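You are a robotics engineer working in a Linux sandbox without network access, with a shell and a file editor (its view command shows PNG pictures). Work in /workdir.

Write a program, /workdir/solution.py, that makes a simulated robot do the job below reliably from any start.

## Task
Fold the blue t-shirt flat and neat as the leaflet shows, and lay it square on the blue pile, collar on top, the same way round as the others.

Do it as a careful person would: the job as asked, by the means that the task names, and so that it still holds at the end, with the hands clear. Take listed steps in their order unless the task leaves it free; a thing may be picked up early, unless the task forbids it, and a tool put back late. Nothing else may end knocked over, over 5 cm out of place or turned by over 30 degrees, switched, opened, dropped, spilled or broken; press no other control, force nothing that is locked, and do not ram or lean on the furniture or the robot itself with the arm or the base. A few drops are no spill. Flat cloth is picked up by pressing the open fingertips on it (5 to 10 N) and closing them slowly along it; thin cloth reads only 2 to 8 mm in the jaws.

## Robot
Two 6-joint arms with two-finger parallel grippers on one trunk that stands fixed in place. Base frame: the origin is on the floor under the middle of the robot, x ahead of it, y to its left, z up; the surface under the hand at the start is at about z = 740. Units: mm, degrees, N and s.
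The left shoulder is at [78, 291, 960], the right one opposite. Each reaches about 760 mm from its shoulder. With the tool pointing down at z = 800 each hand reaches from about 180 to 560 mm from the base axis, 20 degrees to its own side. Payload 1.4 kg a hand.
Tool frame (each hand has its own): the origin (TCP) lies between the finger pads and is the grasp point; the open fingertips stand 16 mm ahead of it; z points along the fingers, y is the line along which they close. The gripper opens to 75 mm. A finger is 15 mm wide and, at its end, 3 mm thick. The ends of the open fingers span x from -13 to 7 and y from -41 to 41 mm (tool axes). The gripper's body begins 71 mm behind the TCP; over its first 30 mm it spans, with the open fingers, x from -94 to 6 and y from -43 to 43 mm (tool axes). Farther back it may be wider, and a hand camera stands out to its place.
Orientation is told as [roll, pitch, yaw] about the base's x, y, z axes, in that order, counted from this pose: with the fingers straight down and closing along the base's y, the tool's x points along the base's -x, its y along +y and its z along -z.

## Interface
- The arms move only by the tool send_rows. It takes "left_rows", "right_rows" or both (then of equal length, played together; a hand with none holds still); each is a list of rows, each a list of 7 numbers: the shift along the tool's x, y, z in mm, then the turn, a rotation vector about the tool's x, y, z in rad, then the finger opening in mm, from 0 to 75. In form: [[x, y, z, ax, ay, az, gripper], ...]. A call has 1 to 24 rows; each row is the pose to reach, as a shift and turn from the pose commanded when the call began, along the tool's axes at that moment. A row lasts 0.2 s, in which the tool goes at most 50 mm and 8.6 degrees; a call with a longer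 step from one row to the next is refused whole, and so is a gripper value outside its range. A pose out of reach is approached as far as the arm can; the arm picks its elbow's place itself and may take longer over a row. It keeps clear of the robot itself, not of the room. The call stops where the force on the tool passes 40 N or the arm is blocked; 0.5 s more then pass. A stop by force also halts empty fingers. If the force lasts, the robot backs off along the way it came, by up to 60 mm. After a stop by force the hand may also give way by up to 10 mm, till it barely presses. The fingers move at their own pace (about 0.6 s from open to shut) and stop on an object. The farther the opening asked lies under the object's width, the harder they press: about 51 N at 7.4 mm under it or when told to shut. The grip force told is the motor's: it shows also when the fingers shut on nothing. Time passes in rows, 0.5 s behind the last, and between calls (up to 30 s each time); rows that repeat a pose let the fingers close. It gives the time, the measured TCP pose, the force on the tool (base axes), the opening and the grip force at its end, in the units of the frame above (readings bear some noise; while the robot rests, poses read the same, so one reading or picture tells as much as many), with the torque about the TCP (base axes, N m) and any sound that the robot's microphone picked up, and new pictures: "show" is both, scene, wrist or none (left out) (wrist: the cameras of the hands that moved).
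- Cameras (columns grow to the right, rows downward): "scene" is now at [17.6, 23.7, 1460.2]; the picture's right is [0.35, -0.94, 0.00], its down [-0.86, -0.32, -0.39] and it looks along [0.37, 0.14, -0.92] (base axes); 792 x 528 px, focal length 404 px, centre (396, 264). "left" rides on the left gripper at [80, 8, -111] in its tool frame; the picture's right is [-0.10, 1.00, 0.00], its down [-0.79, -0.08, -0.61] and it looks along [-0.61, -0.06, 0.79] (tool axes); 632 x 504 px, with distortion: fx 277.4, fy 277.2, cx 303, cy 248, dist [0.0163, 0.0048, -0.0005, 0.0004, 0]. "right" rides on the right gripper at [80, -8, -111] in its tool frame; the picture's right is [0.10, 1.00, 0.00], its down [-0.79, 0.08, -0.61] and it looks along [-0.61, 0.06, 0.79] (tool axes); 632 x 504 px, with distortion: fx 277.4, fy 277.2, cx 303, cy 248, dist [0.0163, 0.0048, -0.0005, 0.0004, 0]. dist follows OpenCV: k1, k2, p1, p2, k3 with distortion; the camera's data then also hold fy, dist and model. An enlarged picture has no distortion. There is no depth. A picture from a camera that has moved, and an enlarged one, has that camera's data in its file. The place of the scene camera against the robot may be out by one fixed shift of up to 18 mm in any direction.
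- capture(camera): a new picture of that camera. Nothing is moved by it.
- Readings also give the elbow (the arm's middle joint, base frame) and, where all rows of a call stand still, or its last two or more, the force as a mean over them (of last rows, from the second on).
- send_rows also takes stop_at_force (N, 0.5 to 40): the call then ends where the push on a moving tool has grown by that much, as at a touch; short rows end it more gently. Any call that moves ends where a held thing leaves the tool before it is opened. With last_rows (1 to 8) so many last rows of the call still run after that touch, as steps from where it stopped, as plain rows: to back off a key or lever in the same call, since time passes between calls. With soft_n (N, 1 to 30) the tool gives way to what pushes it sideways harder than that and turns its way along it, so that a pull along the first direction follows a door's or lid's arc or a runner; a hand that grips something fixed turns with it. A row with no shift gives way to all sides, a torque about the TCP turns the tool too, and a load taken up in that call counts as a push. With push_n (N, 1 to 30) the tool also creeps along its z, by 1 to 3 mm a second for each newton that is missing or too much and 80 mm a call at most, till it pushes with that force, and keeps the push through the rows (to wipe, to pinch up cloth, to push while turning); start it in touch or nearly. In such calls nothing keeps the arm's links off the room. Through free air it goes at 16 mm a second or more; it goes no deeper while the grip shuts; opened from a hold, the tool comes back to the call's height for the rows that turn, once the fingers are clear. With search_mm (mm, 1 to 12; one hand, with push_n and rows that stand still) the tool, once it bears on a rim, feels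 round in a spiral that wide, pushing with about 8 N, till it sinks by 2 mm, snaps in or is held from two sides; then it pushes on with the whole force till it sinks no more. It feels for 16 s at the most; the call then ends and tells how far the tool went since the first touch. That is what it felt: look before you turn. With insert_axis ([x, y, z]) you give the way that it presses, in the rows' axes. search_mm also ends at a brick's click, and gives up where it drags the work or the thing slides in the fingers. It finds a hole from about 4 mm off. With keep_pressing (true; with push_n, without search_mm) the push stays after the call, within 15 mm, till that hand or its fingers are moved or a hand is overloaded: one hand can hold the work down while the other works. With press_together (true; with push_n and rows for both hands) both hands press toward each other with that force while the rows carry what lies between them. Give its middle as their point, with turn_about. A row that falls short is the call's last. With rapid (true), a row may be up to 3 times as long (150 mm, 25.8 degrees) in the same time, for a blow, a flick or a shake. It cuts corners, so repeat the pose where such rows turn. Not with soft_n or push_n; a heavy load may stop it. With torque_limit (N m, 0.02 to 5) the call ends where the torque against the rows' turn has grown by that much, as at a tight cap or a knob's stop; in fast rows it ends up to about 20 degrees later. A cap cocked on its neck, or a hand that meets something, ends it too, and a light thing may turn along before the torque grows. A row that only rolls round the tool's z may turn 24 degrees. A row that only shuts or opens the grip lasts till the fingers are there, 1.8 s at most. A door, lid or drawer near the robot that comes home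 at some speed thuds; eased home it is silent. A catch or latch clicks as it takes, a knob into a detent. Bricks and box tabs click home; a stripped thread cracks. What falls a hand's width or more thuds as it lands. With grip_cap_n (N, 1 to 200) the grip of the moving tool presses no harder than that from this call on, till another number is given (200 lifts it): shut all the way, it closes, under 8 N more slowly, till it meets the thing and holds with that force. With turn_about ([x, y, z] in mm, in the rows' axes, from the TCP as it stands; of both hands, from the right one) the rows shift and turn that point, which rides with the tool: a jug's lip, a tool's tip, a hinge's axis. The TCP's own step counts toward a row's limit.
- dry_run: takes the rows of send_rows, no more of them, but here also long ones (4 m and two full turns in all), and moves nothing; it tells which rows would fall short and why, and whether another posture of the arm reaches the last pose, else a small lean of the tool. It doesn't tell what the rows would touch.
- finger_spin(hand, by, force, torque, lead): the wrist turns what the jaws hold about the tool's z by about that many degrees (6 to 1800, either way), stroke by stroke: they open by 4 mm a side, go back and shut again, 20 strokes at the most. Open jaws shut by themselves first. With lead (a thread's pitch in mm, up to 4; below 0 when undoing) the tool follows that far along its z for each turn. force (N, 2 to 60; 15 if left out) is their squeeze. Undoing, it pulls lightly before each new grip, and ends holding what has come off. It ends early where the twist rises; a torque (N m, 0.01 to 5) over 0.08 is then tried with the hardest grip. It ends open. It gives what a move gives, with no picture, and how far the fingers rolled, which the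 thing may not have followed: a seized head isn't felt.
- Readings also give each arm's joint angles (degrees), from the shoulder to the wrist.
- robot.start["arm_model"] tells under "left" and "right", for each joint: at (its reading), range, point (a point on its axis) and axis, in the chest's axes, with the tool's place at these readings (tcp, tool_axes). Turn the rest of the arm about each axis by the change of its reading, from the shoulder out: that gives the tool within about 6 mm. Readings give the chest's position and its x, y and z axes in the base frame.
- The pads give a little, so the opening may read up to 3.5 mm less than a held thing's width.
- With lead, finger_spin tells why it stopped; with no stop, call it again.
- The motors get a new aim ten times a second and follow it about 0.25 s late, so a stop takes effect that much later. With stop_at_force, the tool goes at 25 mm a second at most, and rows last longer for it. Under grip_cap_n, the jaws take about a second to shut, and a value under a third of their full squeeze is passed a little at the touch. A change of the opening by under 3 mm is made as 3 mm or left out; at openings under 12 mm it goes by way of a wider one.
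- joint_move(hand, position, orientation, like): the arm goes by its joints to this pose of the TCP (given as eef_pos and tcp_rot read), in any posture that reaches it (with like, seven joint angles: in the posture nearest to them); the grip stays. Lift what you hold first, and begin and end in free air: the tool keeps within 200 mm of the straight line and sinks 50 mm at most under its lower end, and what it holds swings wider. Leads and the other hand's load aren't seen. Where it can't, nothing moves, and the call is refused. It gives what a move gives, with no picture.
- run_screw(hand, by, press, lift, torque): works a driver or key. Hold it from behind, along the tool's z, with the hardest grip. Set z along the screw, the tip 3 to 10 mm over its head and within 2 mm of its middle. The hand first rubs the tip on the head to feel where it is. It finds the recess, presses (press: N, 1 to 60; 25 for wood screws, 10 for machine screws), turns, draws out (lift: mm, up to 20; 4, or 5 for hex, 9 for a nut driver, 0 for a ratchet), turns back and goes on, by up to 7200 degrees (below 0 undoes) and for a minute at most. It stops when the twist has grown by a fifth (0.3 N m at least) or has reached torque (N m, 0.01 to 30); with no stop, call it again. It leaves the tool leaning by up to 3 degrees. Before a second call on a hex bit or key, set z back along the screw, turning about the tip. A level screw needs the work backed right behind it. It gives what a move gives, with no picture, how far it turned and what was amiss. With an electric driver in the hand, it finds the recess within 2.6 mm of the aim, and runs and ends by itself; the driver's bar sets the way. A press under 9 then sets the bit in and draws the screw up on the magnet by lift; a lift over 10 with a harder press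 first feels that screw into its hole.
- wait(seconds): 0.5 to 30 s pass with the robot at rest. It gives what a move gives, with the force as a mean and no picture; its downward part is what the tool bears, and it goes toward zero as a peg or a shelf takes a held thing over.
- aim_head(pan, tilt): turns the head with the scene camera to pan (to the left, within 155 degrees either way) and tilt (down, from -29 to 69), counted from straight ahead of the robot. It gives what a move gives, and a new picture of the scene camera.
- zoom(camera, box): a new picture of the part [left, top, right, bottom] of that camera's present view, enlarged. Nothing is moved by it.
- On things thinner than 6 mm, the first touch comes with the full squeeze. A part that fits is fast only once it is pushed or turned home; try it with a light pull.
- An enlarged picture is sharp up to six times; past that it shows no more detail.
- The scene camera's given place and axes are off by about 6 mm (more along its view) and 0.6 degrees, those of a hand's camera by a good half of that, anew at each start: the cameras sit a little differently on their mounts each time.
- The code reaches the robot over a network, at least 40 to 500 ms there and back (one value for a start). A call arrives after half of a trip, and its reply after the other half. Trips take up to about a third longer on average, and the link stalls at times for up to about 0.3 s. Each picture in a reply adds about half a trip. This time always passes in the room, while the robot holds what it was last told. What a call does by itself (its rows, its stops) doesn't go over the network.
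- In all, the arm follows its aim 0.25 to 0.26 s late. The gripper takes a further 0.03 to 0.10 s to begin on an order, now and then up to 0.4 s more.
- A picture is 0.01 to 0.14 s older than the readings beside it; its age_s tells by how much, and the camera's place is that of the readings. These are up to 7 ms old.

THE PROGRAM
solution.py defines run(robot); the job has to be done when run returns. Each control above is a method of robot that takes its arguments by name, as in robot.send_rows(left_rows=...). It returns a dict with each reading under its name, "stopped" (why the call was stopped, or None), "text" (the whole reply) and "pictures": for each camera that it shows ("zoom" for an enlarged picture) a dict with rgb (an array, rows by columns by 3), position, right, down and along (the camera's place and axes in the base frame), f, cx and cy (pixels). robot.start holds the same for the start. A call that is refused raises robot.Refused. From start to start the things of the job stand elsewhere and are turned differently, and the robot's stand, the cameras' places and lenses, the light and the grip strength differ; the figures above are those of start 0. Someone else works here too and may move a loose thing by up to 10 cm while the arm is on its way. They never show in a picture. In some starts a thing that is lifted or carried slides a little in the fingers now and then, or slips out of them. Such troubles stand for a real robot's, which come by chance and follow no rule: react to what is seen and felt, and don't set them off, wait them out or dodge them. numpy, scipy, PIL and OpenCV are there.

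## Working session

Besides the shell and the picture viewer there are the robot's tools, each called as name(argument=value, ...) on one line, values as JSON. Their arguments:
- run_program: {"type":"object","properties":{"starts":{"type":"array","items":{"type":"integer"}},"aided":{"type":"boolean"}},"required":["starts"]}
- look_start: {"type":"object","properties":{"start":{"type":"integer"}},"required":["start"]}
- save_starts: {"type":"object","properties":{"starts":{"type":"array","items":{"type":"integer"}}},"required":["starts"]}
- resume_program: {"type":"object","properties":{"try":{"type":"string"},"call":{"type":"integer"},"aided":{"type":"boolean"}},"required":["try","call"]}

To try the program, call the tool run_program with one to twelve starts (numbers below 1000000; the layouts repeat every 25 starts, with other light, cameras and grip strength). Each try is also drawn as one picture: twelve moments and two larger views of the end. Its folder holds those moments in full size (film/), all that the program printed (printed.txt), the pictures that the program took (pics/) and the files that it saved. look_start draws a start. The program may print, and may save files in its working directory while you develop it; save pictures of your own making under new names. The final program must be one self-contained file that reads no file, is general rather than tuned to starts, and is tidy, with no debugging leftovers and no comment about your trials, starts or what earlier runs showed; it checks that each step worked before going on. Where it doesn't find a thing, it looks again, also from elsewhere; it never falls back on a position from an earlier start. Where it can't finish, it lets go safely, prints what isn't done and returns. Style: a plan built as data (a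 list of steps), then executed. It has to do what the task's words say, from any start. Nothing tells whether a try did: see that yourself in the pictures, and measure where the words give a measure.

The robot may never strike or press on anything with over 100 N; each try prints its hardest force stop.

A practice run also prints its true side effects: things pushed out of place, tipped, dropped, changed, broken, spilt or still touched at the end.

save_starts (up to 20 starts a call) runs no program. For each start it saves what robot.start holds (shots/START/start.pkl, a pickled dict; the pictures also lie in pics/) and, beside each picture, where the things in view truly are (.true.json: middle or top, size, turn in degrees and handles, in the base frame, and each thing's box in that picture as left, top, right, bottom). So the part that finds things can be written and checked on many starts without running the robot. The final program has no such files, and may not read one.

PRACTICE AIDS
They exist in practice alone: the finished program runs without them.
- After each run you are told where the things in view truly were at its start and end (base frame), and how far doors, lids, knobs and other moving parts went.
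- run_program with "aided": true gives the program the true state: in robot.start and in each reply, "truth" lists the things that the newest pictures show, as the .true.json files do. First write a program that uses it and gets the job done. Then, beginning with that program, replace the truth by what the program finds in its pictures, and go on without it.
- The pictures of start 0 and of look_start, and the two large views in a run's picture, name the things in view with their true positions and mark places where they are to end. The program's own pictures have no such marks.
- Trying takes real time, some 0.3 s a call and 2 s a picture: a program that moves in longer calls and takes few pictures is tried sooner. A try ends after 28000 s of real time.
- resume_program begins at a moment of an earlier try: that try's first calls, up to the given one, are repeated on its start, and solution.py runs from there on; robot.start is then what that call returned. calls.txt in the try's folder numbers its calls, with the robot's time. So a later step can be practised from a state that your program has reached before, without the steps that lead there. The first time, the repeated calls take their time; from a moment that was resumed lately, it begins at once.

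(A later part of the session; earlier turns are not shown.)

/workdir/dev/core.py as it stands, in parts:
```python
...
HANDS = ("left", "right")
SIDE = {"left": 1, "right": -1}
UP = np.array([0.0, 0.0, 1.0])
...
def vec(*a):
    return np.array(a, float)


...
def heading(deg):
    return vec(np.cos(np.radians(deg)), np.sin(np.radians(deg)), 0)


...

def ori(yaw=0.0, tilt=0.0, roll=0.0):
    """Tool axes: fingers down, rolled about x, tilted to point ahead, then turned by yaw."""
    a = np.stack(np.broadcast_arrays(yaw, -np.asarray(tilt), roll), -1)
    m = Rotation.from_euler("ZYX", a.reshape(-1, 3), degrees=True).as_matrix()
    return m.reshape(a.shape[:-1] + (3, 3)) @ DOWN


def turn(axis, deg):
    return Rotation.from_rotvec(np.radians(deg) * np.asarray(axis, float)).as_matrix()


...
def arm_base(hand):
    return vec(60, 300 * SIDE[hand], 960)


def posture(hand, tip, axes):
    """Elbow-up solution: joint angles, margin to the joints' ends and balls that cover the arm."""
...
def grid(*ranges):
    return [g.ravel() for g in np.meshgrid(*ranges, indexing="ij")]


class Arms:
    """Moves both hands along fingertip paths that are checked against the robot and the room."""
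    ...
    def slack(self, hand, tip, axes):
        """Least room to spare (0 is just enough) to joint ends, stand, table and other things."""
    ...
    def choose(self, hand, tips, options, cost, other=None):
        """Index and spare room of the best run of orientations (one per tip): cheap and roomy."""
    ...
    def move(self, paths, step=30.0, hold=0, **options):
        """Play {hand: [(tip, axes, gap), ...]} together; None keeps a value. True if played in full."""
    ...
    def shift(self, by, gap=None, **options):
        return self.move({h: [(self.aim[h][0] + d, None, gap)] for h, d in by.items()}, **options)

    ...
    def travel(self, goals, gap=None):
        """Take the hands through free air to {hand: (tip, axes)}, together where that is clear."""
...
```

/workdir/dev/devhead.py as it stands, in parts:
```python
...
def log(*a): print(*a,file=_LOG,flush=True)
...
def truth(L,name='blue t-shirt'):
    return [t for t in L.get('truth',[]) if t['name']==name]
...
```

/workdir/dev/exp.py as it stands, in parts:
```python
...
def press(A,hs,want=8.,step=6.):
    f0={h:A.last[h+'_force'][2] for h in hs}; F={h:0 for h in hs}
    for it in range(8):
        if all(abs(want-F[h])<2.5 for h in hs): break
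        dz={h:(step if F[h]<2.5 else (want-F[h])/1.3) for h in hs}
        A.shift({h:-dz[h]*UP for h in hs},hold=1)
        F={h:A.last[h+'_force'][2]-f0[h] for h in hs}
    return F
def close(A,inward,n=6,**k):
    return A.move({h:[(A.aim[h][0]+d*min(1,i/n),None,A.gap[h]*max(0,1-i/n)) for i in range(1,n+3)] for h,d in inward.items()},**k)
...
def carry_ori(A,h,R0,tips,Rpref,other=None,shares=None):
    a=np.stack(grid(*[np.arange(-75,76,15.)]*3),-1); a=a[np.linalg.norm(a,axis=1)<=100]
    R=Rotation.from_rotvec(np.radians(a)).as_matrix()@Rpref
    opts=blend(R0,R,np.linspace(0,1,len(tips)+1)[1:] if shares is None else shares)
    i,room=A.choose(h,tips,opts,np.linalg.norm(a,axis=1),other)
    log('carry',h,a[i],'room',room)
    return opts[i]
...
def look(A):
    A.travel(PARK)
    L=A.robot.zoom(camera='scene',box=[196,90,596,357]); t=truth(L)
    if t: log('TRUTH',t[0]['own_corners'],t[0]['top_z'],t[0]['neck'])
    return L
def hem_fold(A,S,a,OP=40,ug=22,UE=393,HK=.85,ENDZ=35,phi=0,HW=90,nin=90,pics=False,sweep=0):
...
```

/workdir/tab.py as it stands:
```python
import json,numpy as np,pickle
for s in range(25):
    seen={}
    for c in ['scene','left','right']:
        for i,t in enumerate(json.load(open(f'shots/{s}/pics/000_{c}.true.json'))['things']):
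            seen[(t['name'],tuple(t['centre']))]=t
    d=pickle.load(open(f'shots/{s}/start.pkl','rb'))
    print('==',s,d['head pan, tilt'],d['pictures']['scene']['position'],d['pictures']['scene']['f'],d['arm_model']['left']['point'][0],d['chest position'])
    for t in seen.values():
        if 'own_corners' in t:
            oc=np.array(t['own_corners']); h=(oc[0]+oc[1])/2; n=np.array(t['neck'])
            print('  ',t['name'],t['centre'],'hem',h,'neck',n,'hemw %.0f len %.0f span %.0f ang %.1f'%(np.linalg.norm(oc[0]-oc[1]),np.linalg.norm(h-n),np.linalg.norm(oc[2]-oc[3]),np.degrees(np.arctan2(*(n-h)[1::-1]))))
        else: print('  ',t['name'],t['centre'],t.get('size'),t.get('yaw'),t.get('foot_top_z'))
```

```bash
cd /workdir/dev; cat devhead.py; cat exp.py; cat e6.py; cat e5.py; cat mk.sh; cat fake.py
```

```text
import warnings; warnings.filterwarnings('ignore')
import numpy as _np
_np.set_printoptions(precision=1,suppress=True,linewidth=250)
_LOG=open('log.txt','w')
def log(*a): print(*a,file=_LOG,flush=True)
def trace(s,hs):
    L=s.last
    for h in hs:
        m,R=s.measured(h); e=Rotation.from_matrix(R@DOWN).as_euler('ZYX',degrees=True)*[1,-1,1]
        log(f"  t={L['clock']} {h[0]} aim {s.aim[h][0]} err {m-s.aim[h][0]} ori {e.round()} F {L[h+'_force']} gap {L[h+'_finger_gap']} gf {L[h+'_gripper_force']}")
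    for l in L['text'].split('\n'):
        k=l.split(':')[0]
        if not any(k.endswith(x) for x in('clock','mean force','stops so far','eef_pos','tcp_rot','_force','torque','finger_gap','joint angles','elbow','chest position','chest axes','tilt',"z of")): log('  >',l)
def truth(L,name='blue t-shirt'):
    return [t for t in L.get('truth',[]) if t['name']==name]
def shirt_frame(L):
    t=truth(L)[0]; oc=np.array(t['own_corners']); h=(oc[0]+oc[1])/2; n=np.array(t['neck'])
    a=np.degrees(np.arctan2(*(n-h)[1::-1])); R=turn(UP,a); h[2]=740
    return (lambda u,v,z=0: h+R@vec(u,v,z)),a
def variant(robot,fs):
    k=[round(robot.start['pictures']['scene']['f'],1),round(robot.start['left_eef_pos'][0],1)]
    return int(np.argmin([abs(f[0]-k[0])+abs(f[1]-k[1]) for f in fs]))
PARK={h:(vec(200,480*SIDE[h],965),ori(30*SIDE[h])) for h in HANDS}
def press(A,hs,want=8.,step=6.):
    f0={h:A.last[h+'_force'][2] for h in hs}; F={h:0 for h in hs}
    for it in range(8):
        if all(abs(want-F[h])<2.5 for h in hs): break
        dz={h:(step if F[h]<2.5 else (want-F[h])/1.3) for h in hs}
        A.shift({h:-dz[h]*UP for h in hs},hold=1)
        F={h:A.last[h+'_force'][2]-f0[h] for h in hs}
    return F
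def close(A,inward,n=6,**k):
    return A.move({h:[(A.aim[h][0]+d*min(1,i/n),None,A.gap[h]*max(0,1-i/n)) for i in range(1,n+3)] for h,d in inward.items()},**k)
def pinch_pose(A,h,P,inward,OP,other=None,spread=45,yaws=None):
    """P: place of the inner finger; inward: heading (deg) from outer to inner finger"""
    d,flip,tilt=grid(np.arange(-spread,spread+1,5.),[-90,90],np.arange(-15,38,5.))
    R=ori(inward+d+flip,tilt); w=np.stack([heading(inward+x) for x in d])
    tips=np.stack([P-w*OP/2-4*UP,P-4*UP+0*w,P-w*OP/2+50*UP],1)
    i,room=A.choose(h,tips,np.repeat(R[:,None],3,1),abs(d)+.3*abs(tilt)+(0 if yaws is None else .5*abs(wrap(inward+d+flip-yaws*SIDE[h]))),other)
    log('pinch',h,P,'d',d[i],'yaw',inward+d[i]+flip[i],'tilt',tilt[i],'room',room)
    return R[i],w[i]
def carry_ori(A,h,R0,tips,Rpref,other=None,shares=None):
    a=np.stack(grid(*[np.arange(-75,76,15.)]*3),-1); a=a[np.linalg.norm(a,axis=1)<=100]
    R=Rotation.from_rotvec(np.radians(a)).as_matrix()@Rpref
    opts=blend(R0,R,np.linspace(0,1,len(tips)+1)[1:] if shares is None else shares)
    i,room=A.choose(h,tips,opts,np.linalg.norm(a,axis=1),other)
    log('carry',h,a[i],'room',room)
    return opts[i]
def side_fold(A,S,a,s,OPf=32,OPn=32,un=None,nin=0,vn=158,phi=0,phin=0,HK=.7,ENDZ=18,sweep=20,W=90,pics=False,spread=10):
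    far,near=('right','left') if s<0 else ('left','right'); ax=heading(a+90*s); fa=heading(a)
    P={far:S(333,s*(258-OPf)),near:S(un,s*vn)}; OP={far:OPf,near:OPn}; R={};w={}
    R[far],w[far]=pinch_pose(A,far,P[far],a-90*s,OPf)
    R[near],w[near]=pinch_pose(A,near,P[near],a-s*nin,OPn,posture(far,P[far],R[far])[2],spread=spread)
    R[far],w[far]=pinch_pose(A,far,P[far],a-90*s,OPf,posture(near,P[near],R[near])[2])
    c={h:P[h]-w[h]*OP[h]/2 for h in P}
    A.travel({h:(c[h]+60*UP,R[h]) for h in P},gap=OP)
    A.move({h:[(c[h]+8*UP,None,None)] for h in P})
    press(A,list(P))
    if pics: A.robot.capture(camera=near)
    close(A,{h:w[h]*OP[h]/2 for h in P})
    T=np.linspace(0,np.pi,17)[1:]; paths={}; other=None
    for h in (far,near,far):
        r=(P[h]-S(0,s*W))@ax
        tips=np.array([P[h]+ax*r*(np.cos(t)-1)+UP*(HK*r*np.sin(t)+4+(ENDZ-4)*t/np.pi) for t in T])
        Rs=carry_ori(A,h,R[h],tips,turn(fa,s*(phi if h==far else phin))@R[h],other)
        other=posture(h,tips,Rs)[2]; paths[h]=[(p,r,0) for p,r in zip(tips,Rs)]
    A.move(paths,**({'show':'wrist'} if pics else {}))
    A.move({h:[(None,None,24)]*2+[(A.aim[h][0]-ax*sweep,None,24),(A.aim[h][0]-ax*sweep+60*UP,None,24)] for h in P},step=15)
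def look(A):
    A.travel(PARK)
    L=A.robot.zoom(camera='scene',box=[196,90,596,357]); t=truth(L)
    if t: log('TRUTH',t[0]['own_corners'],t[0]['top_z'],t[0]['neck'])
    return L
def hem_fold(A,S,a,OP=40,ug=22,UE=393,HK=.85,ENDZ=35,phi=0,HW=90,nin=90,pics=False,sweep=0):
    fa=heading(a); P={};R={};w={}
    for h in HANDS:
        s=SIDE[h]; P[h]=S(ug+(OP/2)*np.cos(np.radians(nin)),s*(HW+4-OP))
    other=None
    for h in ('left','right','left'):
        R[h],w[h]=pinch_pose(A,h,P[h],a-SIDE[h]*nin,OP,other,spread=25); other=posture(h,P[h]-w[h]*OP/2,R[h])[2]
    c={h:P[h]-w[h]*OP/2 for h in P}
    A.travel({h:(c[h]+70*UP,R[h]) for h in P},gap={h:OP for h in P})
    A.move({h:[(c[h]+12*UP,None,None)] for h in P})
    press(A,list(P))
    if pics: A.robot.capture(camera='left')
    close(A,{h:w[h]*0 for h in P},n=7)
    T=np.linspace(0,np.pi,21)[1:]; paths={}; other=None
    for h in ('left','right','left'):
        r=(UE-ug)/2
        tips=np.array([c[h]+fa*r*(1-np.cos(t))+UP*(HK*r*np.sin(t)+4+(ENDZ-4)*t/np.pi) for t in T])
        Rs=carry_ori(A,h,R[h],tips,turn(heading(a+90),phi)@R[h],other)
        other=posture(h,tips,Rs)[2]; paths[h]=[(p,r,0) for p,r in zip(tips,Rs)]
    A.move(paths,**({'show':'both'} if pics else {}))
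    A.move({h:[(None,None,30)]*2+[(A.aim[h][0]+fa*sweep+60*UP,None,30)] for h in P},step=15)
def drag(A,h,P,d,z=0,force=5,gap=30):
    yaw,tilt=grid(np.arange(-180,180,10.),np.arange(-15,38,5.)); R=ori(yaw,tilt)
    i,room=A.choose(h,np.array([P,P+d,P+60*UP]),np.repeat(R[:,None],3,1),.3*abs(tilt)+.2*abs(wrap(yaw-np.degrees(np.arctan2(d[1],d[0])),180)))
    A.travel({h:(P+70*UP,R[i])},gap={h:gap}); A.move({h:[(P+(z+10)*UP,None,None)]}); press(A,[h],force)
    A.shift({h:d},step=8); A.shift({h:60*UP})
def hem_fold2(A,S,a,hands,OP=36,vg=62,UE=400,HK=.8,ENDZ=30,phi=0,pics=False,sweep=20,pull=0,out=4,rel=24,**k):
    fa=heading(a); P={h:S(OP-out,SIDE[h]*vg) for h in hands};R={};w={}
    other=None; seq=hands if len(hands)==1 else ('left','right','left')
    for h in seq:
        R[h],w[h]=pinch_pose(A,h,P[h],a,OP,other,spread=15,**k); other=posture(h,P[h]-w[h]*OP/2,R[h])[2]
    c={h:P[h]-w[h]*OP/2 for h in P}
    A.travel({h:(c[h]+70*UP,R[h]) for h in P},gap={h:OP for h in P})
    A.move({h:[(c[h]+10*UP,None,None)] for h in P})
    press(A,list(P))
    if pics: A.robot.capture(camera=hands[0])
    close(A,{h:w[h]*OP/2 for h in P},n=7)
    T=np.linspace(0,np.pi,21)[1:]; paths={}; other=None
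    for h in seq:
        r=(UE-2*(OP-out))/2
        tips=np.array([P[h]+fa*(r*(1-np.cos(t)))+UP*(HK*r*np.sin(t)+4+(ENDZ-4)*t/np.pi) for t in T])
        Rs=carry_ori(A,h,R[h],tips,turn(heading(a+90),phi)@R[h],other)
        other=posture(h,tips,Rs)[2]; paths[h]=[(p,r,0) for p,r in zip(tips,Rs)]
    A.move(paths,**({'show':'both'} if pics else {}))
    A.move({h:[(None,None,rel)]*2+[(A.aim[h][0]+fa*sweep,None,rel),(A.aim[h][0]+fa*sweep+60*UP,None,rel)] for h in P},step=15)
def frame(x,y,a): return (lambda u,v,z=0: vec(x,y,740)+turn(UP,a)@vec(u,v,z)),a
def run(robot):
    A=Arms(robot); S,a=frame(195,-3,0)
    drag(A,'right',S(408,0),vec(35,0,0))
    L=look(A); n=truth(L)[0]['neck']; S,a=frame(n[0]-429,n[1],0)
    hem_fold2(A,S,a,HANDS,pics=True,yaws=-90); look(A)
def run(robot):
    A=Arms(robot); S,a=shirt_frame(robot.start)
    k=variant(robot,KEYS)
    P=[dict(),dict(OP=50,HK=.7),dict(OP=32,ug=15,HK=.95),dict(OP=44,ug=35,UE=380,ENDZ=45)][k]
    robot.aim_head(pan=0,tilt=64)
    for s in (-1,1):
        t=truth(A.last); 
        side_fold(A,(lambda u,v,z=0:S(u,v-(9 if s>0 else 0),z)),a,s,un=35,vn=132,nin=90,spread=20,W=103,OPn=38,OPf=30,ENDZ=14,HK=.6)
        look(A)
    hem_fold(A,S,a,pics=True,**P); look(A)
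mk () 
{ 
    ( cat devhead.py core.py exp.py;
    echo "KEYS=$(python3 keys.py ${@:2})";
    cat $1 ) > ../solution.py
}
import pickle,json,numpy as np,sys
from scipy.spatial.transform import Rotation as Ro
D=np.diag([-1.,1,-1])
class Fake:
    class Refused(Exception): pass
    def __init__(s,k,G):
        s.G=G; s.start=pickle.load(open(f'/workdir/shots/{k}/start.pkl','rb'))
        s.T=[t for c in['scene','left','right'] for t in json.load(open(f'/workdir/shots/{k}/pics/000_{c}.true.json'))['things']]
        s.start['truth']=s.T; s.t=0; s.gap={h:75 for h in('left','right')}; s.worst=99
        s.c={h:(np.array(s.start[h+'_eef_pos']),Ro.from_euler('xyz',s.start[h+'_tcp_rot'],degrees=True).as_matrix()@D) for h in('left','right')}
    def rep(s):
        r=dict(s.start); r['text']=''; r['clock']=round(s.t,1)
        for h,(p,R) in s.c.items():
            pen=max(0,742-(p+16*R[:,2])[2]); r[h+'_eef_pos']=list(p+[0,0,pen*.8]); r[h+'_tcp_rot']=list(Ro.from_matrix(R@D).as_euler('xyz',degrees=True))
            r[h+'_force']=[0,0,round(pen*1.3,1)]; r[h+'_finger_gap']=max(3,s.gap[h]); r[h+'_mean force']=r[h+'_force']
        return r
    def send_rows(s,left_rows=None,right_rows=None,**k):
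        c0=dict(s.c); rows={h:r for h,r in(('left',left_rows),('right',right_rows)) if r}; n=len(list(rows.values())[0]); assert n<=24
        for i in range(n):
            for h,r in rows.items():
                p0,R0=c0[h]; p=p0+R0@r[i][:3]; R=R0@Ro.from_rotvec(r[i][3:6]).as_matrix()
                assert np.linalg.norm(p-s.c[h][0])<=50 and s.G['angle_between'](R,s.c[h][1])<=8.6,(np.linalg.norm(p-s.c[h][0]),s.G['angle_between'](R,s.c[h][1]))
                s.c[h]=(p,R); s.gap[h]=r[i][6]
            P={h:s.G['posture'](h,p+16*R[:,2],R) for h,(p,R) in s.c.items()}; rad=s.G['RADII']
            chk={'arms':s.G['arm_gap'](P['left'][2],P['right'][2])-5}
            for h in P:
                chk[h+' joint']=P[h][1]; chk[h+' plate']=(s.G['box_gap'](P[h][2][8:],*s.G['PLATE'])-rad[8:]).min()-5; chk[h+' table']=(P[h][2][8:-1,2]-rad[8:-1]).min()-740
            for a,v in chk.items():
                if v<0: print('FAKE t=%.1f'%s.t,a,round(float(v),1))
            s.t+=.2
        s.t+=.9; return s.rep()
    def __getattr__(s,n): return lambda *a,**k: s.rep()
if __name__=='__main__':
    G={}; exec(compile(open('/workdir/solution.py').read(),'solution.py','exec'),G)
    for k in sys.argv[1:]:
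        f=Fake(k,G); import time; t=time.time()
        try: G['run'](f)
        except G['Failed'] as e: print('Failed',e)
        print('start',k,'sim t',round(f.t),'cpu',round(time.time()-t,1))
```

View /workdir/start0/pics/000_scene.png

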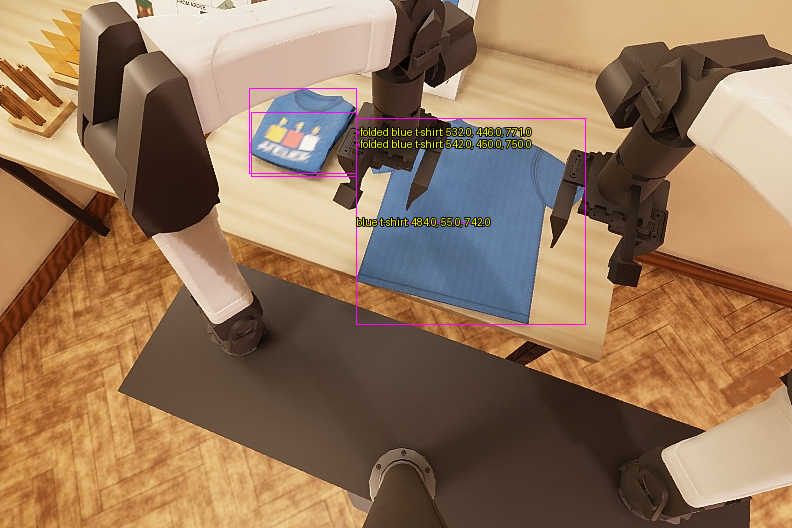

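```bash
cd /workdir; ls runs; ls runs/011_start11 runs/011_start11/pics runs/011_start11/film; cat runs/011_start11/calls.txt | cut -c1-150; cat dev/tops.py dev/rect.py dev/mont.py; cat shots/0/pics/000_scene.true.json | head -c 3500
```

```text
002_start1
004_start5
005_start5
007_start30
007_start5
007_start55
007_start80
008_start12
010_start1
010_start11
010_start16
010_start21
010_start26
010_start28
010_start3
010_start36
011_start1
011_start11
011_start16
011_start3
runs/011_start11:
calls.txt
film
film.png
log.txt
pics
printed.txt
solution.py

runs/011_start11/film:
00_0s.png
01_1s.png
02_13s.png
03_20s.png
04_26s.png
05_39s.png
06_46s.png
07_58s.png
08_66s.png
09_71s.png
10_85s.png
11_86s.png

runs/011_start11/pics:
000_left.json
000_left.png
000_right.json
000_right.png
000_scene.json
000_scene.png
001_scene.json
001_scene.png
014_zoom.json
014_zoom.png
027_zoom.json
027_zoom.png
033_left.json
033_left.png
036_left.json
036_left.png
036_right.json
036_right.png
036_scene.json
036_scene.png
041_zoom.json
041_zoom.png
1 1.4 s aim_head
2 5.8 s send_rows
3 7.3 s send_rows
4 8.7 s send_rows
5 10.1 s send_rows
6 12.7 s send_rows
7 16.9 s send_rows
8 19.7 s send_rows
9 25.6 s send_rows
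10 26.1 s zoom
11 32.2 s send_rows
12 33.7 s send_rows
13 35.1 s send_rows
14 36.5 s send_rows
15 39.1 s send_rows
16 43.4 s send_rows
17 46.3 s send_rows
18 52.3 s send_rows
19 52.8 s zoom
20 56.5 s send_rows
21 57.9 s send_rows
22 59.4 s send_rows
23 60.7 s send_rows
24 61.3 s capture
25 65.5 s send_rows
26 71.4 s send_rows
27 79.1 s send_rows
28 85.1 s send_rows
29 85.5 s zoom
import sys,glob,re,cv2,numpy as np
from rect import *
# tops.py RUNPREFIX which(zoom idx list, comma) x0 x1 y0 y1 scale cols
run=sys.argv[1]; idx=[int(i) for i in sys.argv[2].split(',')]; x0,x1,y0,y1=map(int,sys.argv[3:7]); s=float(sys.argv[7]); cols=int(sys.argv[8]); z=float(sys.argv[9]) if len(sys.argv)>9 else 745
ims=[]
for d in sorted(glob.glob(f'/workdir/runs/{run}_*'),key=lambda d:int(re.findall(r'start(\d+)',d)[0])):
    fs=sorted(glob.glob(d+'/pics/*zoom.png'))
    for i in idx:
        try: im=top(load(fs[i]),z,x0,x1,y0,y1,s)
        except IndexError: im=np.zeros((len(np.arange(x1,x0,-1/s)),len(np.arange(y1,y0,-1/s)),3),np.uint8)
        im=(255*(im/255.)**.75).astype(np.uint8)
        cv2.putText(im,d.split('start')[1]+':'+str(i),(30,30),0,.6,(255,255,0),2); ims.append(im)
while len(ims)%cols: ims.append(ims[0]*0)
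cv2.imwrite('/workdir/pics/m.png',np.vstack([np.hstack(ims[i:i+cols]) for i in range(0,len(ims),cols)])[:,:,::-1])
import numpy as np,cv2,json,sys
def load(f):
    c=json.load(open(f.replace('.png','.json'))); c={k:(np.array(v) if isinstance(v,list) else v) for k,v in c.items()}
    c['rgb']=cv2.imread(f)[:,:,::-1].copy(); return c
def proj(c,P):
    d=P-c['position']; z=d@c['along']; x=d@c['right']/z; y=d@c['down']/z
    if 'dist' in c:
        k1,k2,p1,p2,k3=c['dist']; r=x*x+y*y; s=1+k1*r+k2*r*r
        x,y=x*s+2*p1*x*y+p2*(r+2*x*x),y*s+p1*(r+2*y*y)+2*p2*x*y
    return np.stack([c['cx']+c['f']*x,c['cy']+c.get('fy',c['f'])*y],-1)
def top(c,z=742,x0=100,x1=820,y0=-450,y1=650,s=1.,grid=True):
    X,Y=np.meshgrid(np.arange(x1,x0,-1/s),np.arange(y1,y0,-1/s),indexing='ij')
    uv=proj(c,np.stack([X,Y,np.full_like(X,z)],-1)).astype(np.float32)
    im=cv2.remap(c['rgb'],uv[...,0],uv[...,1],cv2.INTER_CUBIC)
    if grid:
        for x in range(-(-x0//50)*50,x1,50):
            for y in range(-(-y0//50)*50,y1,50): cv2.circle(im,(int((y1-y)*s),int((x1-x)*s)),1,(255,0,0),-1)
            cv2.putText(im,str(x),(0,int((x1-x)*s)+4),0,.4,(255,255,255))
        for y in range(-(-y0//50)*50,y1,50): cv2.putText(im,str(y),(int((y1-y)*s)-12,12),0,.4,(255,255,255))
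    return im
if __name__=='__main__':
    a=[int(v) for v in sys.argv[2:]]
    cv2.imwrite('/workdir/pics/m.png',top(load(sys.argv[1]),*a,s=1.4)[:,:,::-1])
import sys,glob
from PIL import Image,ImageDraw
def mont(files,out='/workdir/pics/m.png',cols=3,w=528):
    ims=[Image.open(f).convert('RGB') for f in files]
    h=max(int(i.height*w/i.width) for i in ims)
    W=Image.new('RGB',(w*cols,h*((len(ims)+cols-1)//cols)))
    for k,(f,i) in enumerate(zip(files,ims)):
        i=i.resize((w,int(i.height*w/i.width)),Image.LANCZOS); ImageDraw.Draw(i).text((4,4),'/'.join(f.split('/')[-3:]).replace('pics/',''),fill=(255,255,0))
        W.paste(i,(w*(k%cols),h*(k//cols)))
    W.save(out)
if __name__=='__main__':
    mont(sys.argv[3:],cols=int(sys.argv[1]),w=int(sys.argv[2]))
{"time_s": 0.0, "things": [{"name": "blue t-shirt", "centre": [484.0, 55.0, 742.0], "corners": [[238.0, 199.0, 741.0], [269.0, -133.0, 742.0], [622.0, -186.0, 743.0], [575.0, 317.0, 743.0]], "top_z": 748.0, "own_corners": [[269.0, -133.0, 742.0], [238.0, 199.0, 741.0], [575.0, 317.0, 743.0], [622.0, -186.0, 743.0]], "lies_open": 1.0, "neck": [686.0, 74.0, 742.0], "box": [356, 118, 585, 324]}, {"name": "folded blue t-shirt", "centre": [532.0, 446.0, 771.0], "size": [189.0, 229.0, 21.0], "yaw": -89.0, "tilt": 0, "foot_top_z": [761.0, 782.0], "box": [249, 88, 356, 173]}, {"name": "folded blue t-shirt", "centre": [542.0, 450.0, 750.0], "size": [189.0, 229.0, 21.0], "yaw": -92.0, "tilt": 0, "foot_top_z": [738.0, 762.0], "box": [251, 112, 356, 176]}]}
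```

```bash
cd /workdir/dev; python3 tops.py 011 0,1,2 150 720 -300 300 0.8 6 755; python3 /workdir/tab.py | head -40; cat ../runs/011_start11/log.txt | head -70
```

```text
pinch right [ 529.2 -227.9  740. ] d 0.0 yaw -0.06593297378866225 tilt 5.0 room 43.453911909925864
pinch left [ 231.3 -131.5  740. ] d 0.0 yaw -0.06593297378866225 tilt -10.0 room 0.025578922942457893
pinch right [ 529.2 -227.9  740. ] d 0.0 yaw -0.06593297378866225 tilt 0.0 room 11.618160190741634
travel lack 0 [('left', 'right')]
  t=5.8 l aim [ 231.3 -150.5  800. ] err [ 0.3 -0.2  1.2] ori [ -0. -10.  -0.] F [0.3, -1.7, -1.1] gap 38.1 gf 0.0
  t=5.8 r aim [ 529.2 -242.9  800. ] err [-0.7 -0.4  0.7] ori [-0.  0.  0.] F [-3.4, -0.8, -1.2] gap 30.4 gf 0.0
  t=7.3 r aim [ 529.2 -242.9  748. ] err [-0.1 -0.2  0.6] ori [-0.  0.  0.] F [1.6, 1.1, -0.8] gap 30.4 gf 0.1
  t=7.3 l aim [ 231.3 -150.5  748. ] err [-0.4  0.5  2.3] ori [ -0. -10.  -0.] F [0.2, -0.3, 1.8] gap 38.1 gf 0.0
  t=8.7 r aim [ 529.2 -242.9  742. ] err [-0.4 -0.7  1.6] ori [-0.  0.  0.] F [0.2, -0.4, 0.8] gap 30.4 gf 0.1
  t=8.7 l aim [ 231.3 -150.5  742. ] err [-1.8  0.   7.4] ori [ -0. -10.  -0.] F [1.5, -2.7, 7.7] gap 38.1 gf 0.0
  t=10.1 r aim [ 529.2 -242.9  736. ] err [-0.7 -0.5  4.9] ori [-0.  0.  0.] F [1.9, -0.1, 8.9] gap 30.4 gf 0.1
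  t=10.1 l aim [ 231.3 -150.5  740.4] err [-2.3 -0.   8.1] ori [ -0. -11.  -0.] F [0.2, 1.3, 8.5] gap 38.1 gf 0.1
  t=12.7 r aim [ 529.2 -227.9  736. ] err [-1.6 -4.6  5.3] ori [ 0. -0. -1.] F [-1.5, -1.6, 5.6] gap 1.5 gf 50.2
  t=12.7 l aim [ 231.3 -131.5  740.4] err [-2.3 -9.4  7.6] ori [  0. -11.  -2.] F [1.0, -2.5, 8.6] gap 4.8 gf 8.8
carry right [ 15. -15. -15.] room 17.79655722990742
carry left [ 0.  0. 15.] room -0.5202930614741064
carry right [ 15. -15. -30.] room 0.39894536975467076
  t=16.9 r aim [529.5  22.1 754. ] err [-0.1 -1.  -0.2] ori [-32.  10.  18.] F [1.9, 0.8, 0.7] gap 1.4 gf 51.3
  t=16.9 l aim [231.4 -73.5 754. ] err [-0.6 -1.   0.9] ori [ 15. -10.  -0.] F [0.0, -0.3, 1.7] gap 4.8 gf 8.2
  t=19.7 r aim [529.5  42.1 814. ] err [-0.7  0.6 -1.6] ori [-32.  10.  18.] F [0.2, -0.6, 0.0] gap 24.5 gf 0.0
  t=19.7 l aim [231.4 -53.5 814. ] err [-0.4 -0.8 -3.1] ori [ 15. -10.  -0.] F [-0.4, 0.7, -1.1] gap 23.6 gf 0.2
travel lack 0 [('left', 'right')]
  t=25.6 l aim [200. 480. 965.] err [ 0.3  0.7 -3.5] ori [30. -0. -0.] F [1.1, 1.4, -0.2] gap 23.6 gf 0.0
  t=25.6 r aim [ 200. -480.  965.] err [-0.1 -0.4 -0.2] ori [-30.   0.  -0.] F [0.8, -1.2, -0.1] gap 24.5 gf 0.0
TRUTH [[198.0, -57.0, 754.0], [195.0, 157.0, 742.0], [541.0, 243.0, 742.0], [535.0, 33.0, 755.0]] 762.0 [627.0, -10.0, 742.0]
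pinch left [529.8 219.1 740. ] d 0.0 yaw -0.06593297378866225 tilt 5.0 room 43.453911909925864
pinch right [231.6 123.5 740. ] d 0.0 yaw -0.06593297378866225 tilt -10.0 room 1.349998625990409
pinch left [529.8 219.1 740. ] d 0.0 yaw -0.06593297378866225 tilt 0.0 room 12.083305361930115
travel lack 0 [('left', 'right')]
  t=32.2 l aim [529.8 234.1 800. ] err [-1.8 -0.5 -2.4] ori [-0. -0.  0.] F [-3.0, 0.2, -0.1] gap 29.6 gf 0.1
  t=32.2 r aim [231.7 142.5 800. ] err [ 0.4 -1.3 -0.6] ori [ -0. -10.   0.] F [-1.2, -1.2, 1.2] gap 38.2 gf 0.1
  t=33.7 l aim [529.8 234.1 748. ] err [ 0.8 -0.8 -2.1] ori [-0.  0.  0.] F [1.6, -0.5, 0.8] gap 29.6 gf 0.1
  t=33.7 r aim [231.7 142.5 748. ] err [ 0.  -0.3  1.1] ori [ -0. -10.   0.] F [0.1, -0.4, 0.4] gap 38.2 gf 0.0
  t=35.1 l aim [529.8 234.1 742. ] err [-0.2 -0.4  0.8] ori [-0. -0.  0.] F [-0.1, -0.7, 4.2] gap 29.6 gf 0.1
  t=35.1 r aim [231.7 142.5 742. ] err [-1.   0.3  5. ] ori [ -0. -10.   0.] F [2.3, 1.2, 6.4] gap 38.1 gf 0.1
  t=36.5 l aim [529.8 234.1 738.5] err [-0.2 -0.6  3.2] ori [-0. -0.  0.] F [-0.7, -0.6, 9.2] gap 29.6 gf 0.1
  t=36.5 r aim [231.7 142.5 740.5] err [-1.2  0.3  6.2] ori [ -0. -10.   0.] F [0.6, 1.5, 6.8] gap 38.1 gf 0.1
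  t=39.1 l aim [529.8 219.1 738.5] err [-1.6  5.5  3.5] ori [-0. -1.  1.] F [-1.2, 1.6, 6.6] gap 4.2 gf 8.1
  t=39.1 r aim [231.6 123.5 740.5] err [-1.4  8.4  5.8] ori [ -0. -11.   2.] F [0.9, 2.2, 6.0] gap 4.9 gf 7.2
carry left [  0. -30.   0.] room 31.517125492378227
carry right [ 15. -15. -45.] room 1.9390859816671764
carry left [-15. -15.  15.] room 9.745244254242834
  t=43.4 l aim [529.5 -30.9 754. ] err [ 0.5 -0.4 -1.9] ori [ 17.  13. -17.] F [-1.8, 1.8, 2.6] gap 4.2 gf 8.8
  t=43.4 r aim [231.6  65.5 754. ] err [0.9 0.7 0.2] ori [-44.  -2.  19.] F [0.3, 0.1, 0.3] gap 4.8 gf 6.7
  t=46.3 l aim [529.4 -50.9 814. ] err [-0.   0.6 -4.5] ori [ 17.  13. -17.] F [-2.0, 1.8, 0.2] gap 24.5 gf 0.0
  t=46.3 r aim [231.6  45.5 814. ] err [-0.  -0.5 -1.3] ori [-44.  -2.  19.] F [0.3, -0.4, -0.8] gap 23.8 gf 0.2
travel lack 0 [('left', 'right')]
  t=52.3 l aim [200. 480. 965.] err [ 0.5 -1.  -2.1] ori [30.  0. -0.] F [0.6, 1.2, 0.5] gap 24.5 gf 0.0
  t=52.3 r aim [ 200. -480.  965.] err [ 0.1 -0.1 -0.1] ori [-30.   0.   0.] F [0.6, -0.7, -0.2] gap 23.8 gf 0.0
TRUTH [[197.0, -52.0, 754.0], [193.0, 43.0, 759.0], [527.0, -61.0, 768.0], [531.0, 17.0, 757.0]] 769.0 [624.0, -2.0, 742.0]
pinch left [211.6  62.5 740. ] d 0.0 yaw -0.06593297378866225 tilt -15.0 room 8.743953139945233
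pinch right [211.4 -61.5 740. ] d -25.0 yaw -25.065932973788662 tilt -15.0 room -2.7600715221024146
pinch left [211.6  62.5 740. ] d 5.0 yaw 4.934067026211338 tilt -15.0 room 0.8479058578574623
travel lack 0 [('left', 'right')]
  t=56.5 l aim [210.2  78.4 810. ] err [ 0.   0.1 -1.9] ori [  5. -15.   0.] F [0.5, 0.6, 1.0] gap 32.5 gf 0.0
  t=56.5 r aim [204.7 -76.  810. ] err [-0.7 -0.8 -0.6] ori [-25. -15.   0.] F [-0.9, 0.2, -0.5] gap 31.8 gf 0.1
  t=57.9 l aim [210.2  78.4 752. ] err [-0.7 -0.3 -1.6] ori [  5. -15.   0.] F [-0.7, 0.6, 0.1] gap 32.5 gf 0.1
  t=57.9 r aim [204.7 -76.  752. ] err [-0.6 -0.4  1.2] ori [-25. -15.   0.] F [-0.7, -0.9, 1.6] gap 31.8 gf 0.0
  t=59.4 l aim [210.2  78.4 746. ] err [-2.3 -1.2  1.6] ori [  5. -16.  -0.] F [1.6, 1.4, 8.9] gap 32.3 gf 0.1
  t=59.4 r aim [204.7 -76.  746. ] err [-0.9 -0.7  1. ] ori [-25. -15.  -0.] F [-0.5, 0.1, 2.2] gap 31.8 gf 0.1
  t=60.7 l aim [210.2  78.4 746.6] err [-2.4 -1.2  1.1] ori [  5. -16.  -0.] F [2.2, 0.0, 8.2] gap 32.3 gf 0.1
  t=60.7 r aim [204.7 -76.  740. ] err [-3.1  0.9  5.8] ori [-25. -16.  -0.] F [1.7, -1.0, 10.7] gap 31.8 gf 0.0
  t=65.5 l aim [210.2  78.4 746.6] err [-4.5 -3.4  1.5] ori [  5. -16.  -1.] F [-0.6, 0.1, 5.0] gap 3.6 gf 50.5
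  t=65.5 r aim [204.7 -76.  740. ] err [-5.9  3.6  6.1] ori [-26. -17.   0.] F [1.6, -1.5, 8.9] gap 2.9 gf 51.5
carry left [  0. -45.   0.] room 24.628513329044836
carry right [ 15. -30.   0.] room 10.057126360734124
carry left [-30. -30.  15.] room 13.348662381463484
  t=71.4 l aim [588.2  78.  775. ] err [-0.1 -0.1 -2.2] ori [ 18.   9. -35.] F [-3.6, 0.5, 0.8] gap 3.4 gf 51.2
  t=71.4 r aim [582.6 -76.4 775. ] err [ 0.6 -1.2  1.2] ori [-23.   7.  25.] F [-0.1, 1.0, 0.5] gap 2.7 gf 51.0
  t=79.1 l aim [588.2  78.  835. ] err [-0.8  0.3 -5.5] ori [ 18.   9. -35.] F [0.9, 0.5, -0.7] gap 30.4 gf 0.0Traceback (most recent call last):
  File "/workdir/tab.py", line 5, in <module>
    for i,t in enumerate(json.load(open(f'shots/{s}/pics/000_{c}.true.json'))['things']):
                                   ~~~~^^^^^^^^^^^^^^^^^^^^^^^^^^^^^^^^^^^^^
FileNotFoundError: [Errno 2] No such file or directory: 'shots/0/pics/000_scene.true.json'
```

View /workdir/pics/m.png

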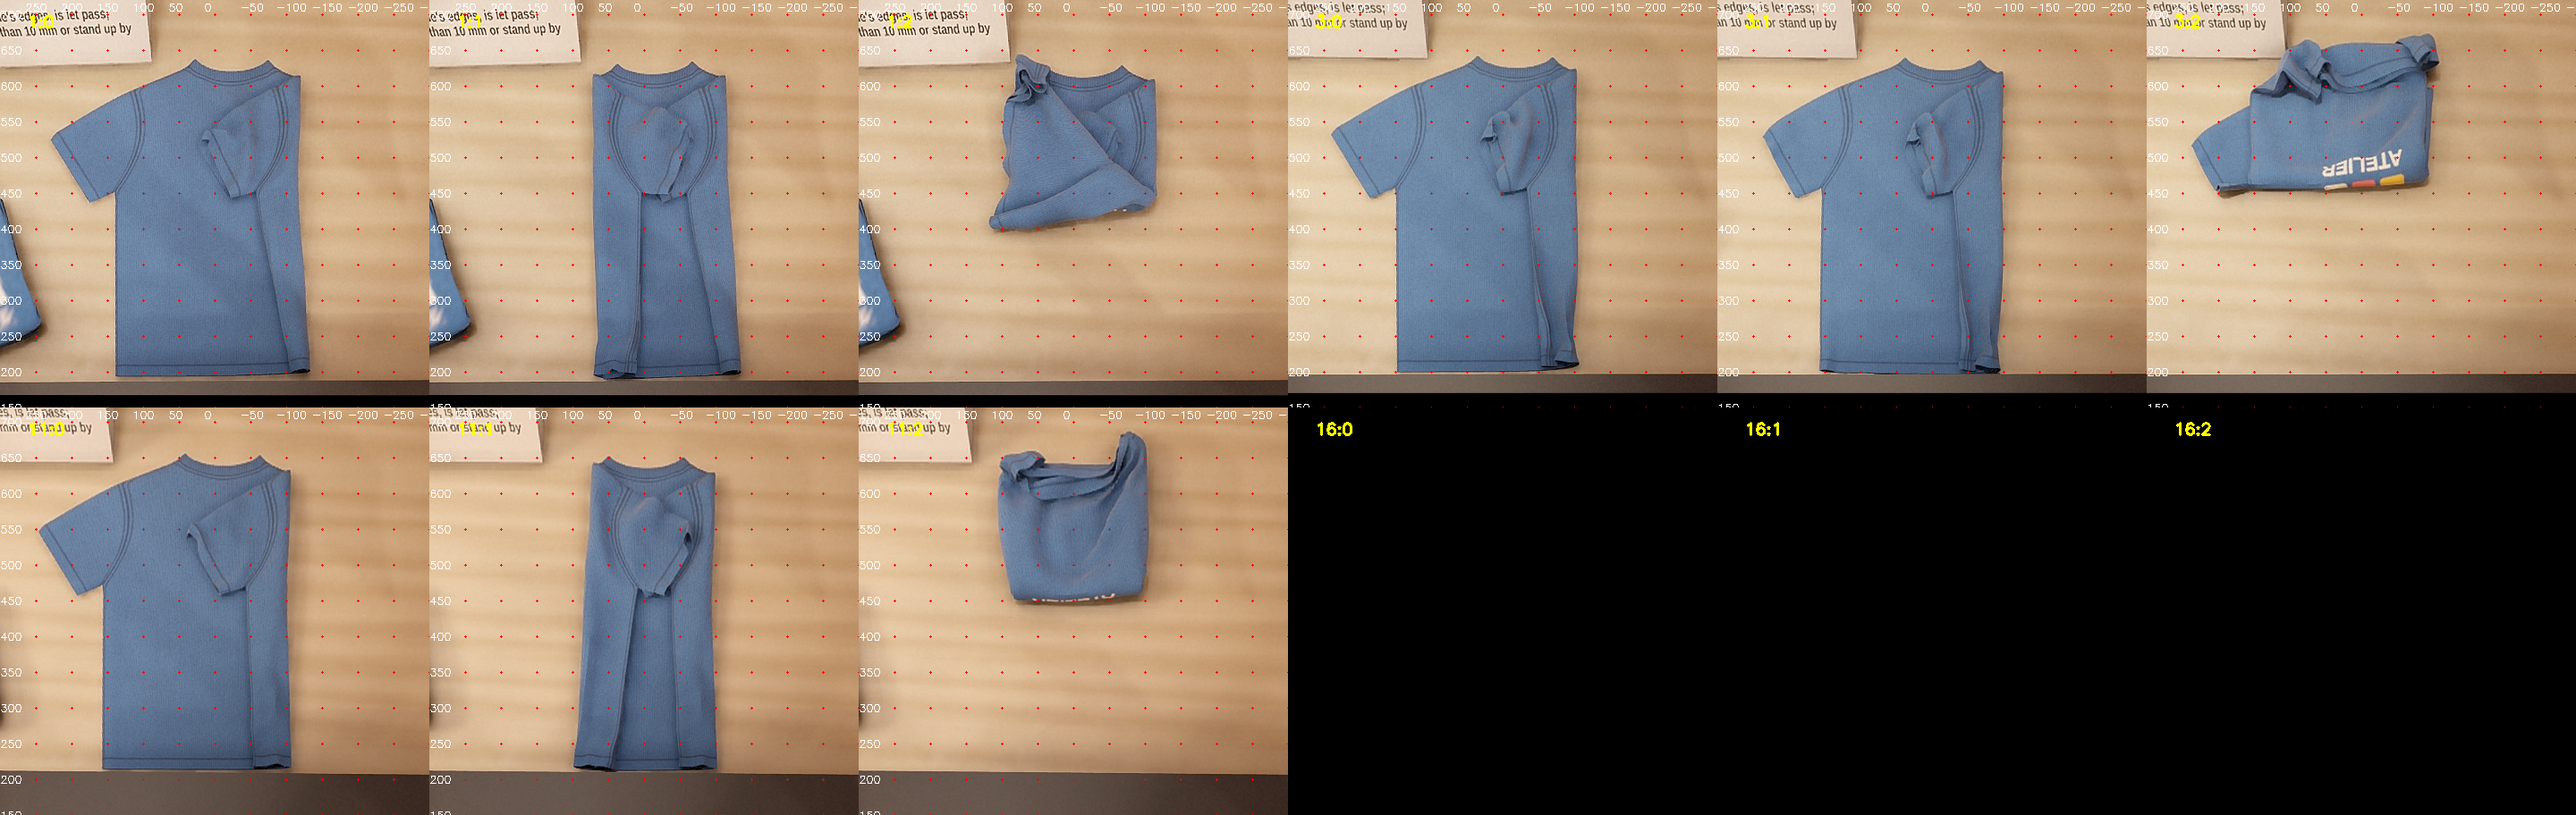

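```bash
cd /workdir/dev; python3 - <<'E'
s=open('core.py').read()
s=s.replace('''def ori(yaw=0.0, tilt=0.0, roll=0.0):
    """Tool axes: fingers down, rolled about x, tilted to point ahead, then turned by yaw."""
    a = np.stack(np.broadcast_arrays(yaw, -np.asarray(tilt), roll), -1)
    m = Rotation.from_euler("ZYX", a.reshape(-1, 3), degrees=True).as_matrix()''','''def ori(yaw=0.0, tilt=0.0, spin=0.0):
    """Tool axes: fingers down, spun about themselves, tilted to point ahead, then turned by yaw."""
    a = np.stack(np.broadcast_arrays(yaw, -np.asarray(tilt), spin), -1)
    m = Rotation.from_euler("ZYZ", a.reshape(-1, 3), degrees=True).as_matrix()''')
open('core.py','w').write(s)
s=open('exp.py').read()
s=s[:s.index('def hem_fold(')]
s+='''def radial(h,P):
    d=P-arm_base(h); return np.degrees(np.arctan2(d[1],d[0]))
def drag(A,h,P,d,z=0,force=5,gap=0):
    yaw,tilt,spin=grid([radial(h,P)],np.arange(-15,61,5.),np.arange(-90,91,15.)); R=ori(yaw,tilt,spin)
    i,room=A.choose(h,np.array([P,P+d,P+d+50*UP,P+50*UP]),np.repeat(R[:,None],4,1),.3*abs(tilt)+.05*abs(spin))
    log('drag',tilt[i],spin[i],room)
    A.travel({h:(P+50*UP,R[i])},gap={h:gap}); A.move({h:[(P+(z+10)*UP,None,None)]}); press(A,[h],force)
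    A.shift({h:d},step=8); A.shift({h:50*UP})
def hem_fold2(A,S,a,hands,OP=36,vg=62,UE=412,H=190,XL=230,ENDZ=30,phi=0,tilt=30,pics=False,sweep=25,out=4,rel=24,**k):
    fa=heading(a); P={h:S(OP-out,SIDE[h]*vg) for h in hands}
    R={h:ori(a-90*SIDE[h],tilt) for h in hands}
    c={h:P[h]-fa*OP/2 for h in P}
    log('hem room',[A.slack(h,c[h],R[h])[0] for h in P])
    A.travel({h:(c[h]+70*UP,R[h]) for h in P},gap={h:OP for h in P})
    A.move({h:[(c[h]+12*UP,None,None)] for h in P})
    press(A,list(P))
    if pics: A.robot.capture(camera=hands[0])
    close(A,{h:fa*OP/2 for h in P},n=7)
    top={h:P[h]+fa*(XL-P[h][0])+H*UP for h in P}
    A.move({h:[(top[h],None,0)] for h in P},step=20,show='both')
    t=truth(A.last)[0]; log('TRUTH',t['own_corners'],t['neck'])
    n=np.array(t['neck']); paths={}; other=None
    T=np.linspace(0,np.pi/2,13)[1:]
    for h in hands if len(hands)==1 else ('left','right','left'):
        r=(n-top[h])@fa-(434-UE)-(OP-out)
        tips=np.array([top[h]+fa*r*np.sin(t)+UP*(H-ENDZ)*(np.cos(t)-1) for t in T])
        Rs=carry_ori(A,h,R[h],tips,turn(heading(a+90),phi)@R[h],other)
        other=posture(h,tips,Rs)[2]; paths[h]=[(p,r,0) for p,r in zip(tips,Rs)]
    A.move(paths,**({'show':'both'} if pics else {}))
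    A.move({h:[(None,None,rel)]*2+[(A.aim[h][0]+fa*sweep,None,rel),(A.aim[h][0]+fa*sweep+60*UP,None,rel)] for h in P},step=15)
'''
open('exp.py','w').write(s)
E
cat > e6.py <<'E'
def frame(x,y,a): return (lambda u,v,z=0: vec(x,y,740)+turn(UP,a)@vec(u,v,z)),a
def run(robot):
    A=Arms(robot); S,a=frame(195,-3,0)
    drag(A,'right',S(408,0),vec(25,0,0))
    L=look(A); n=truth(L)[0]['neck']; S,a=frame(n[0]-429,n[1],0)
    hem_fold2(A,S,a,HANDS,pics=True,phi=20); look(A)
E
. ./mk.sh; mk e6.py 11; python3 fake.py 11; grep -v '^  ' log.txt
```

```text
FAKE t=21.8 left plate -5.0
FAKE t=21.8 right plate -5.0
FAKE t=22.9 left plate -5.0
FAKE t=22.9 right plate -5.0
FAKE t=23.1 left plate -5.0
FAKE t=23.1 right plate -5.0
FAKE t=24.2 left plate -5.0
FAKE t=24.2 right plate -5.0
FAKE t=24.4 left plate -5.0
FAKE t=24.4 right plate -5.0
FAKE t=25.5 left plate -5.0
FAKE t=25.5 right plate -5.0
FAKE t=25.7 left plate -5.0
FAKE t=25.7 right plate -5.0
FAKE t=26.8 left plate -2.4
FAKE t=26.8 right plate -2.4
FAKE t=38.5 right joint -0.8
FAKE t=38.7 right joint -2.5
FAKE t=39.8 right joint -0.2
start 11 sim t 46 cpu 0.3
drag 35.0 45.0 17.085972679040424
travel lack 0 [('left', 'right')]
travel lack 0 [('left', 'right')]
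TRUTH [[197.0, -166.0, 742.0], [196.0, 167.0, 742.0], [543.0, 253.0, 743.0], [543.0, -252.0, 743.0]] 748.0 [631.0, 0.0, 742.0]
hem room [np.float64(-12.0), np.float64(-12.0)]
travel lack 0 [('left', 'right')]
TRUTH [[197.0, -166.0, 742.0], [196.0, 167.0, 742.0], [543.0, 253.0, 743.0], [543.0, -252.0, 743.0]] [631.0, 0.0, 742.0]
carry left [  0. -30.   0.] room 55.403996068820675
carry right [ 15. -15. -15.] room 10.899891037483485
carry left [  0. -30.   0.] room 18.047102877354895
travel lack 0 [('left', 'right')]
TRUTH [[197.0, -166.0, 742.0], [196.0, 167.0, 742.0], [543.0, 253.0, 743.0], [543.0, -252.0, 743.0]] 748.0 [631.0, 0.0, 742.0]
```

resume_program(try="011_start11", call=19, aided=true)

```text
start 11: the program ran to its end; ended at 118 s after 25 calls; force stops 0; side effects: none; picture: runs/012_start11/film.png
truly, at the start (base frame, mm): blue t-shirt middle [428.0, 0.0, 742.0], its own corners (two of the hem, then the upper outer ends) [[197.0, -166.0, 742.0], [196.0, 167.0, 742.0], [543.0, 253.0, 743.0], [543.0, -252.0, 743.0]], the middle of its top edge [631.0, 0.0, 742.0], 100% lying open; folded blue t-shirt middle [345.0, 402.0, 771.0], turned -78.0 degrees; folded blue t-shirt middle [355.0, 414.0, 750.0], turned -80.0 degrees; leaflet middle [725.0, 355.0, 873.0], turned -90.0 degrees
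truly, at the end (base frame, mm): blue t-shirt middle [419.0, -7.0, 753.0], its own corners (two of the hem, then the upper outer ends) [[529.0, -56.0, 747.0], [525.0, 47.0, 753.0], [435.0, -63.0, 758.0], [439.0, 21.0, 755.0]], the middle of its top edge [533.0, 3.0, 742.0], 27% lying open; red pillar candle middle [237.0, 620.0, 771.0], turned 90.0 degrees; folded blue t-shirt middle [345.0, 402.0, 771.0], turned -78.0 degrees; folded blue t-shirt middle [355.0, 414.0, 750.0], turned -80.0 degrees; candle socket middle [237.0, 705.0, 748.0], turned 90.0 degrees; top frame middle [352.0, 660.0, 746.0], turned -90.0 degrees; lantern roof middle [497.0, 660.0, 772.0], turned -90.0 degrees; lantern base middle [357.0, 830.0, 752.0], turned -90.0 degrees
```

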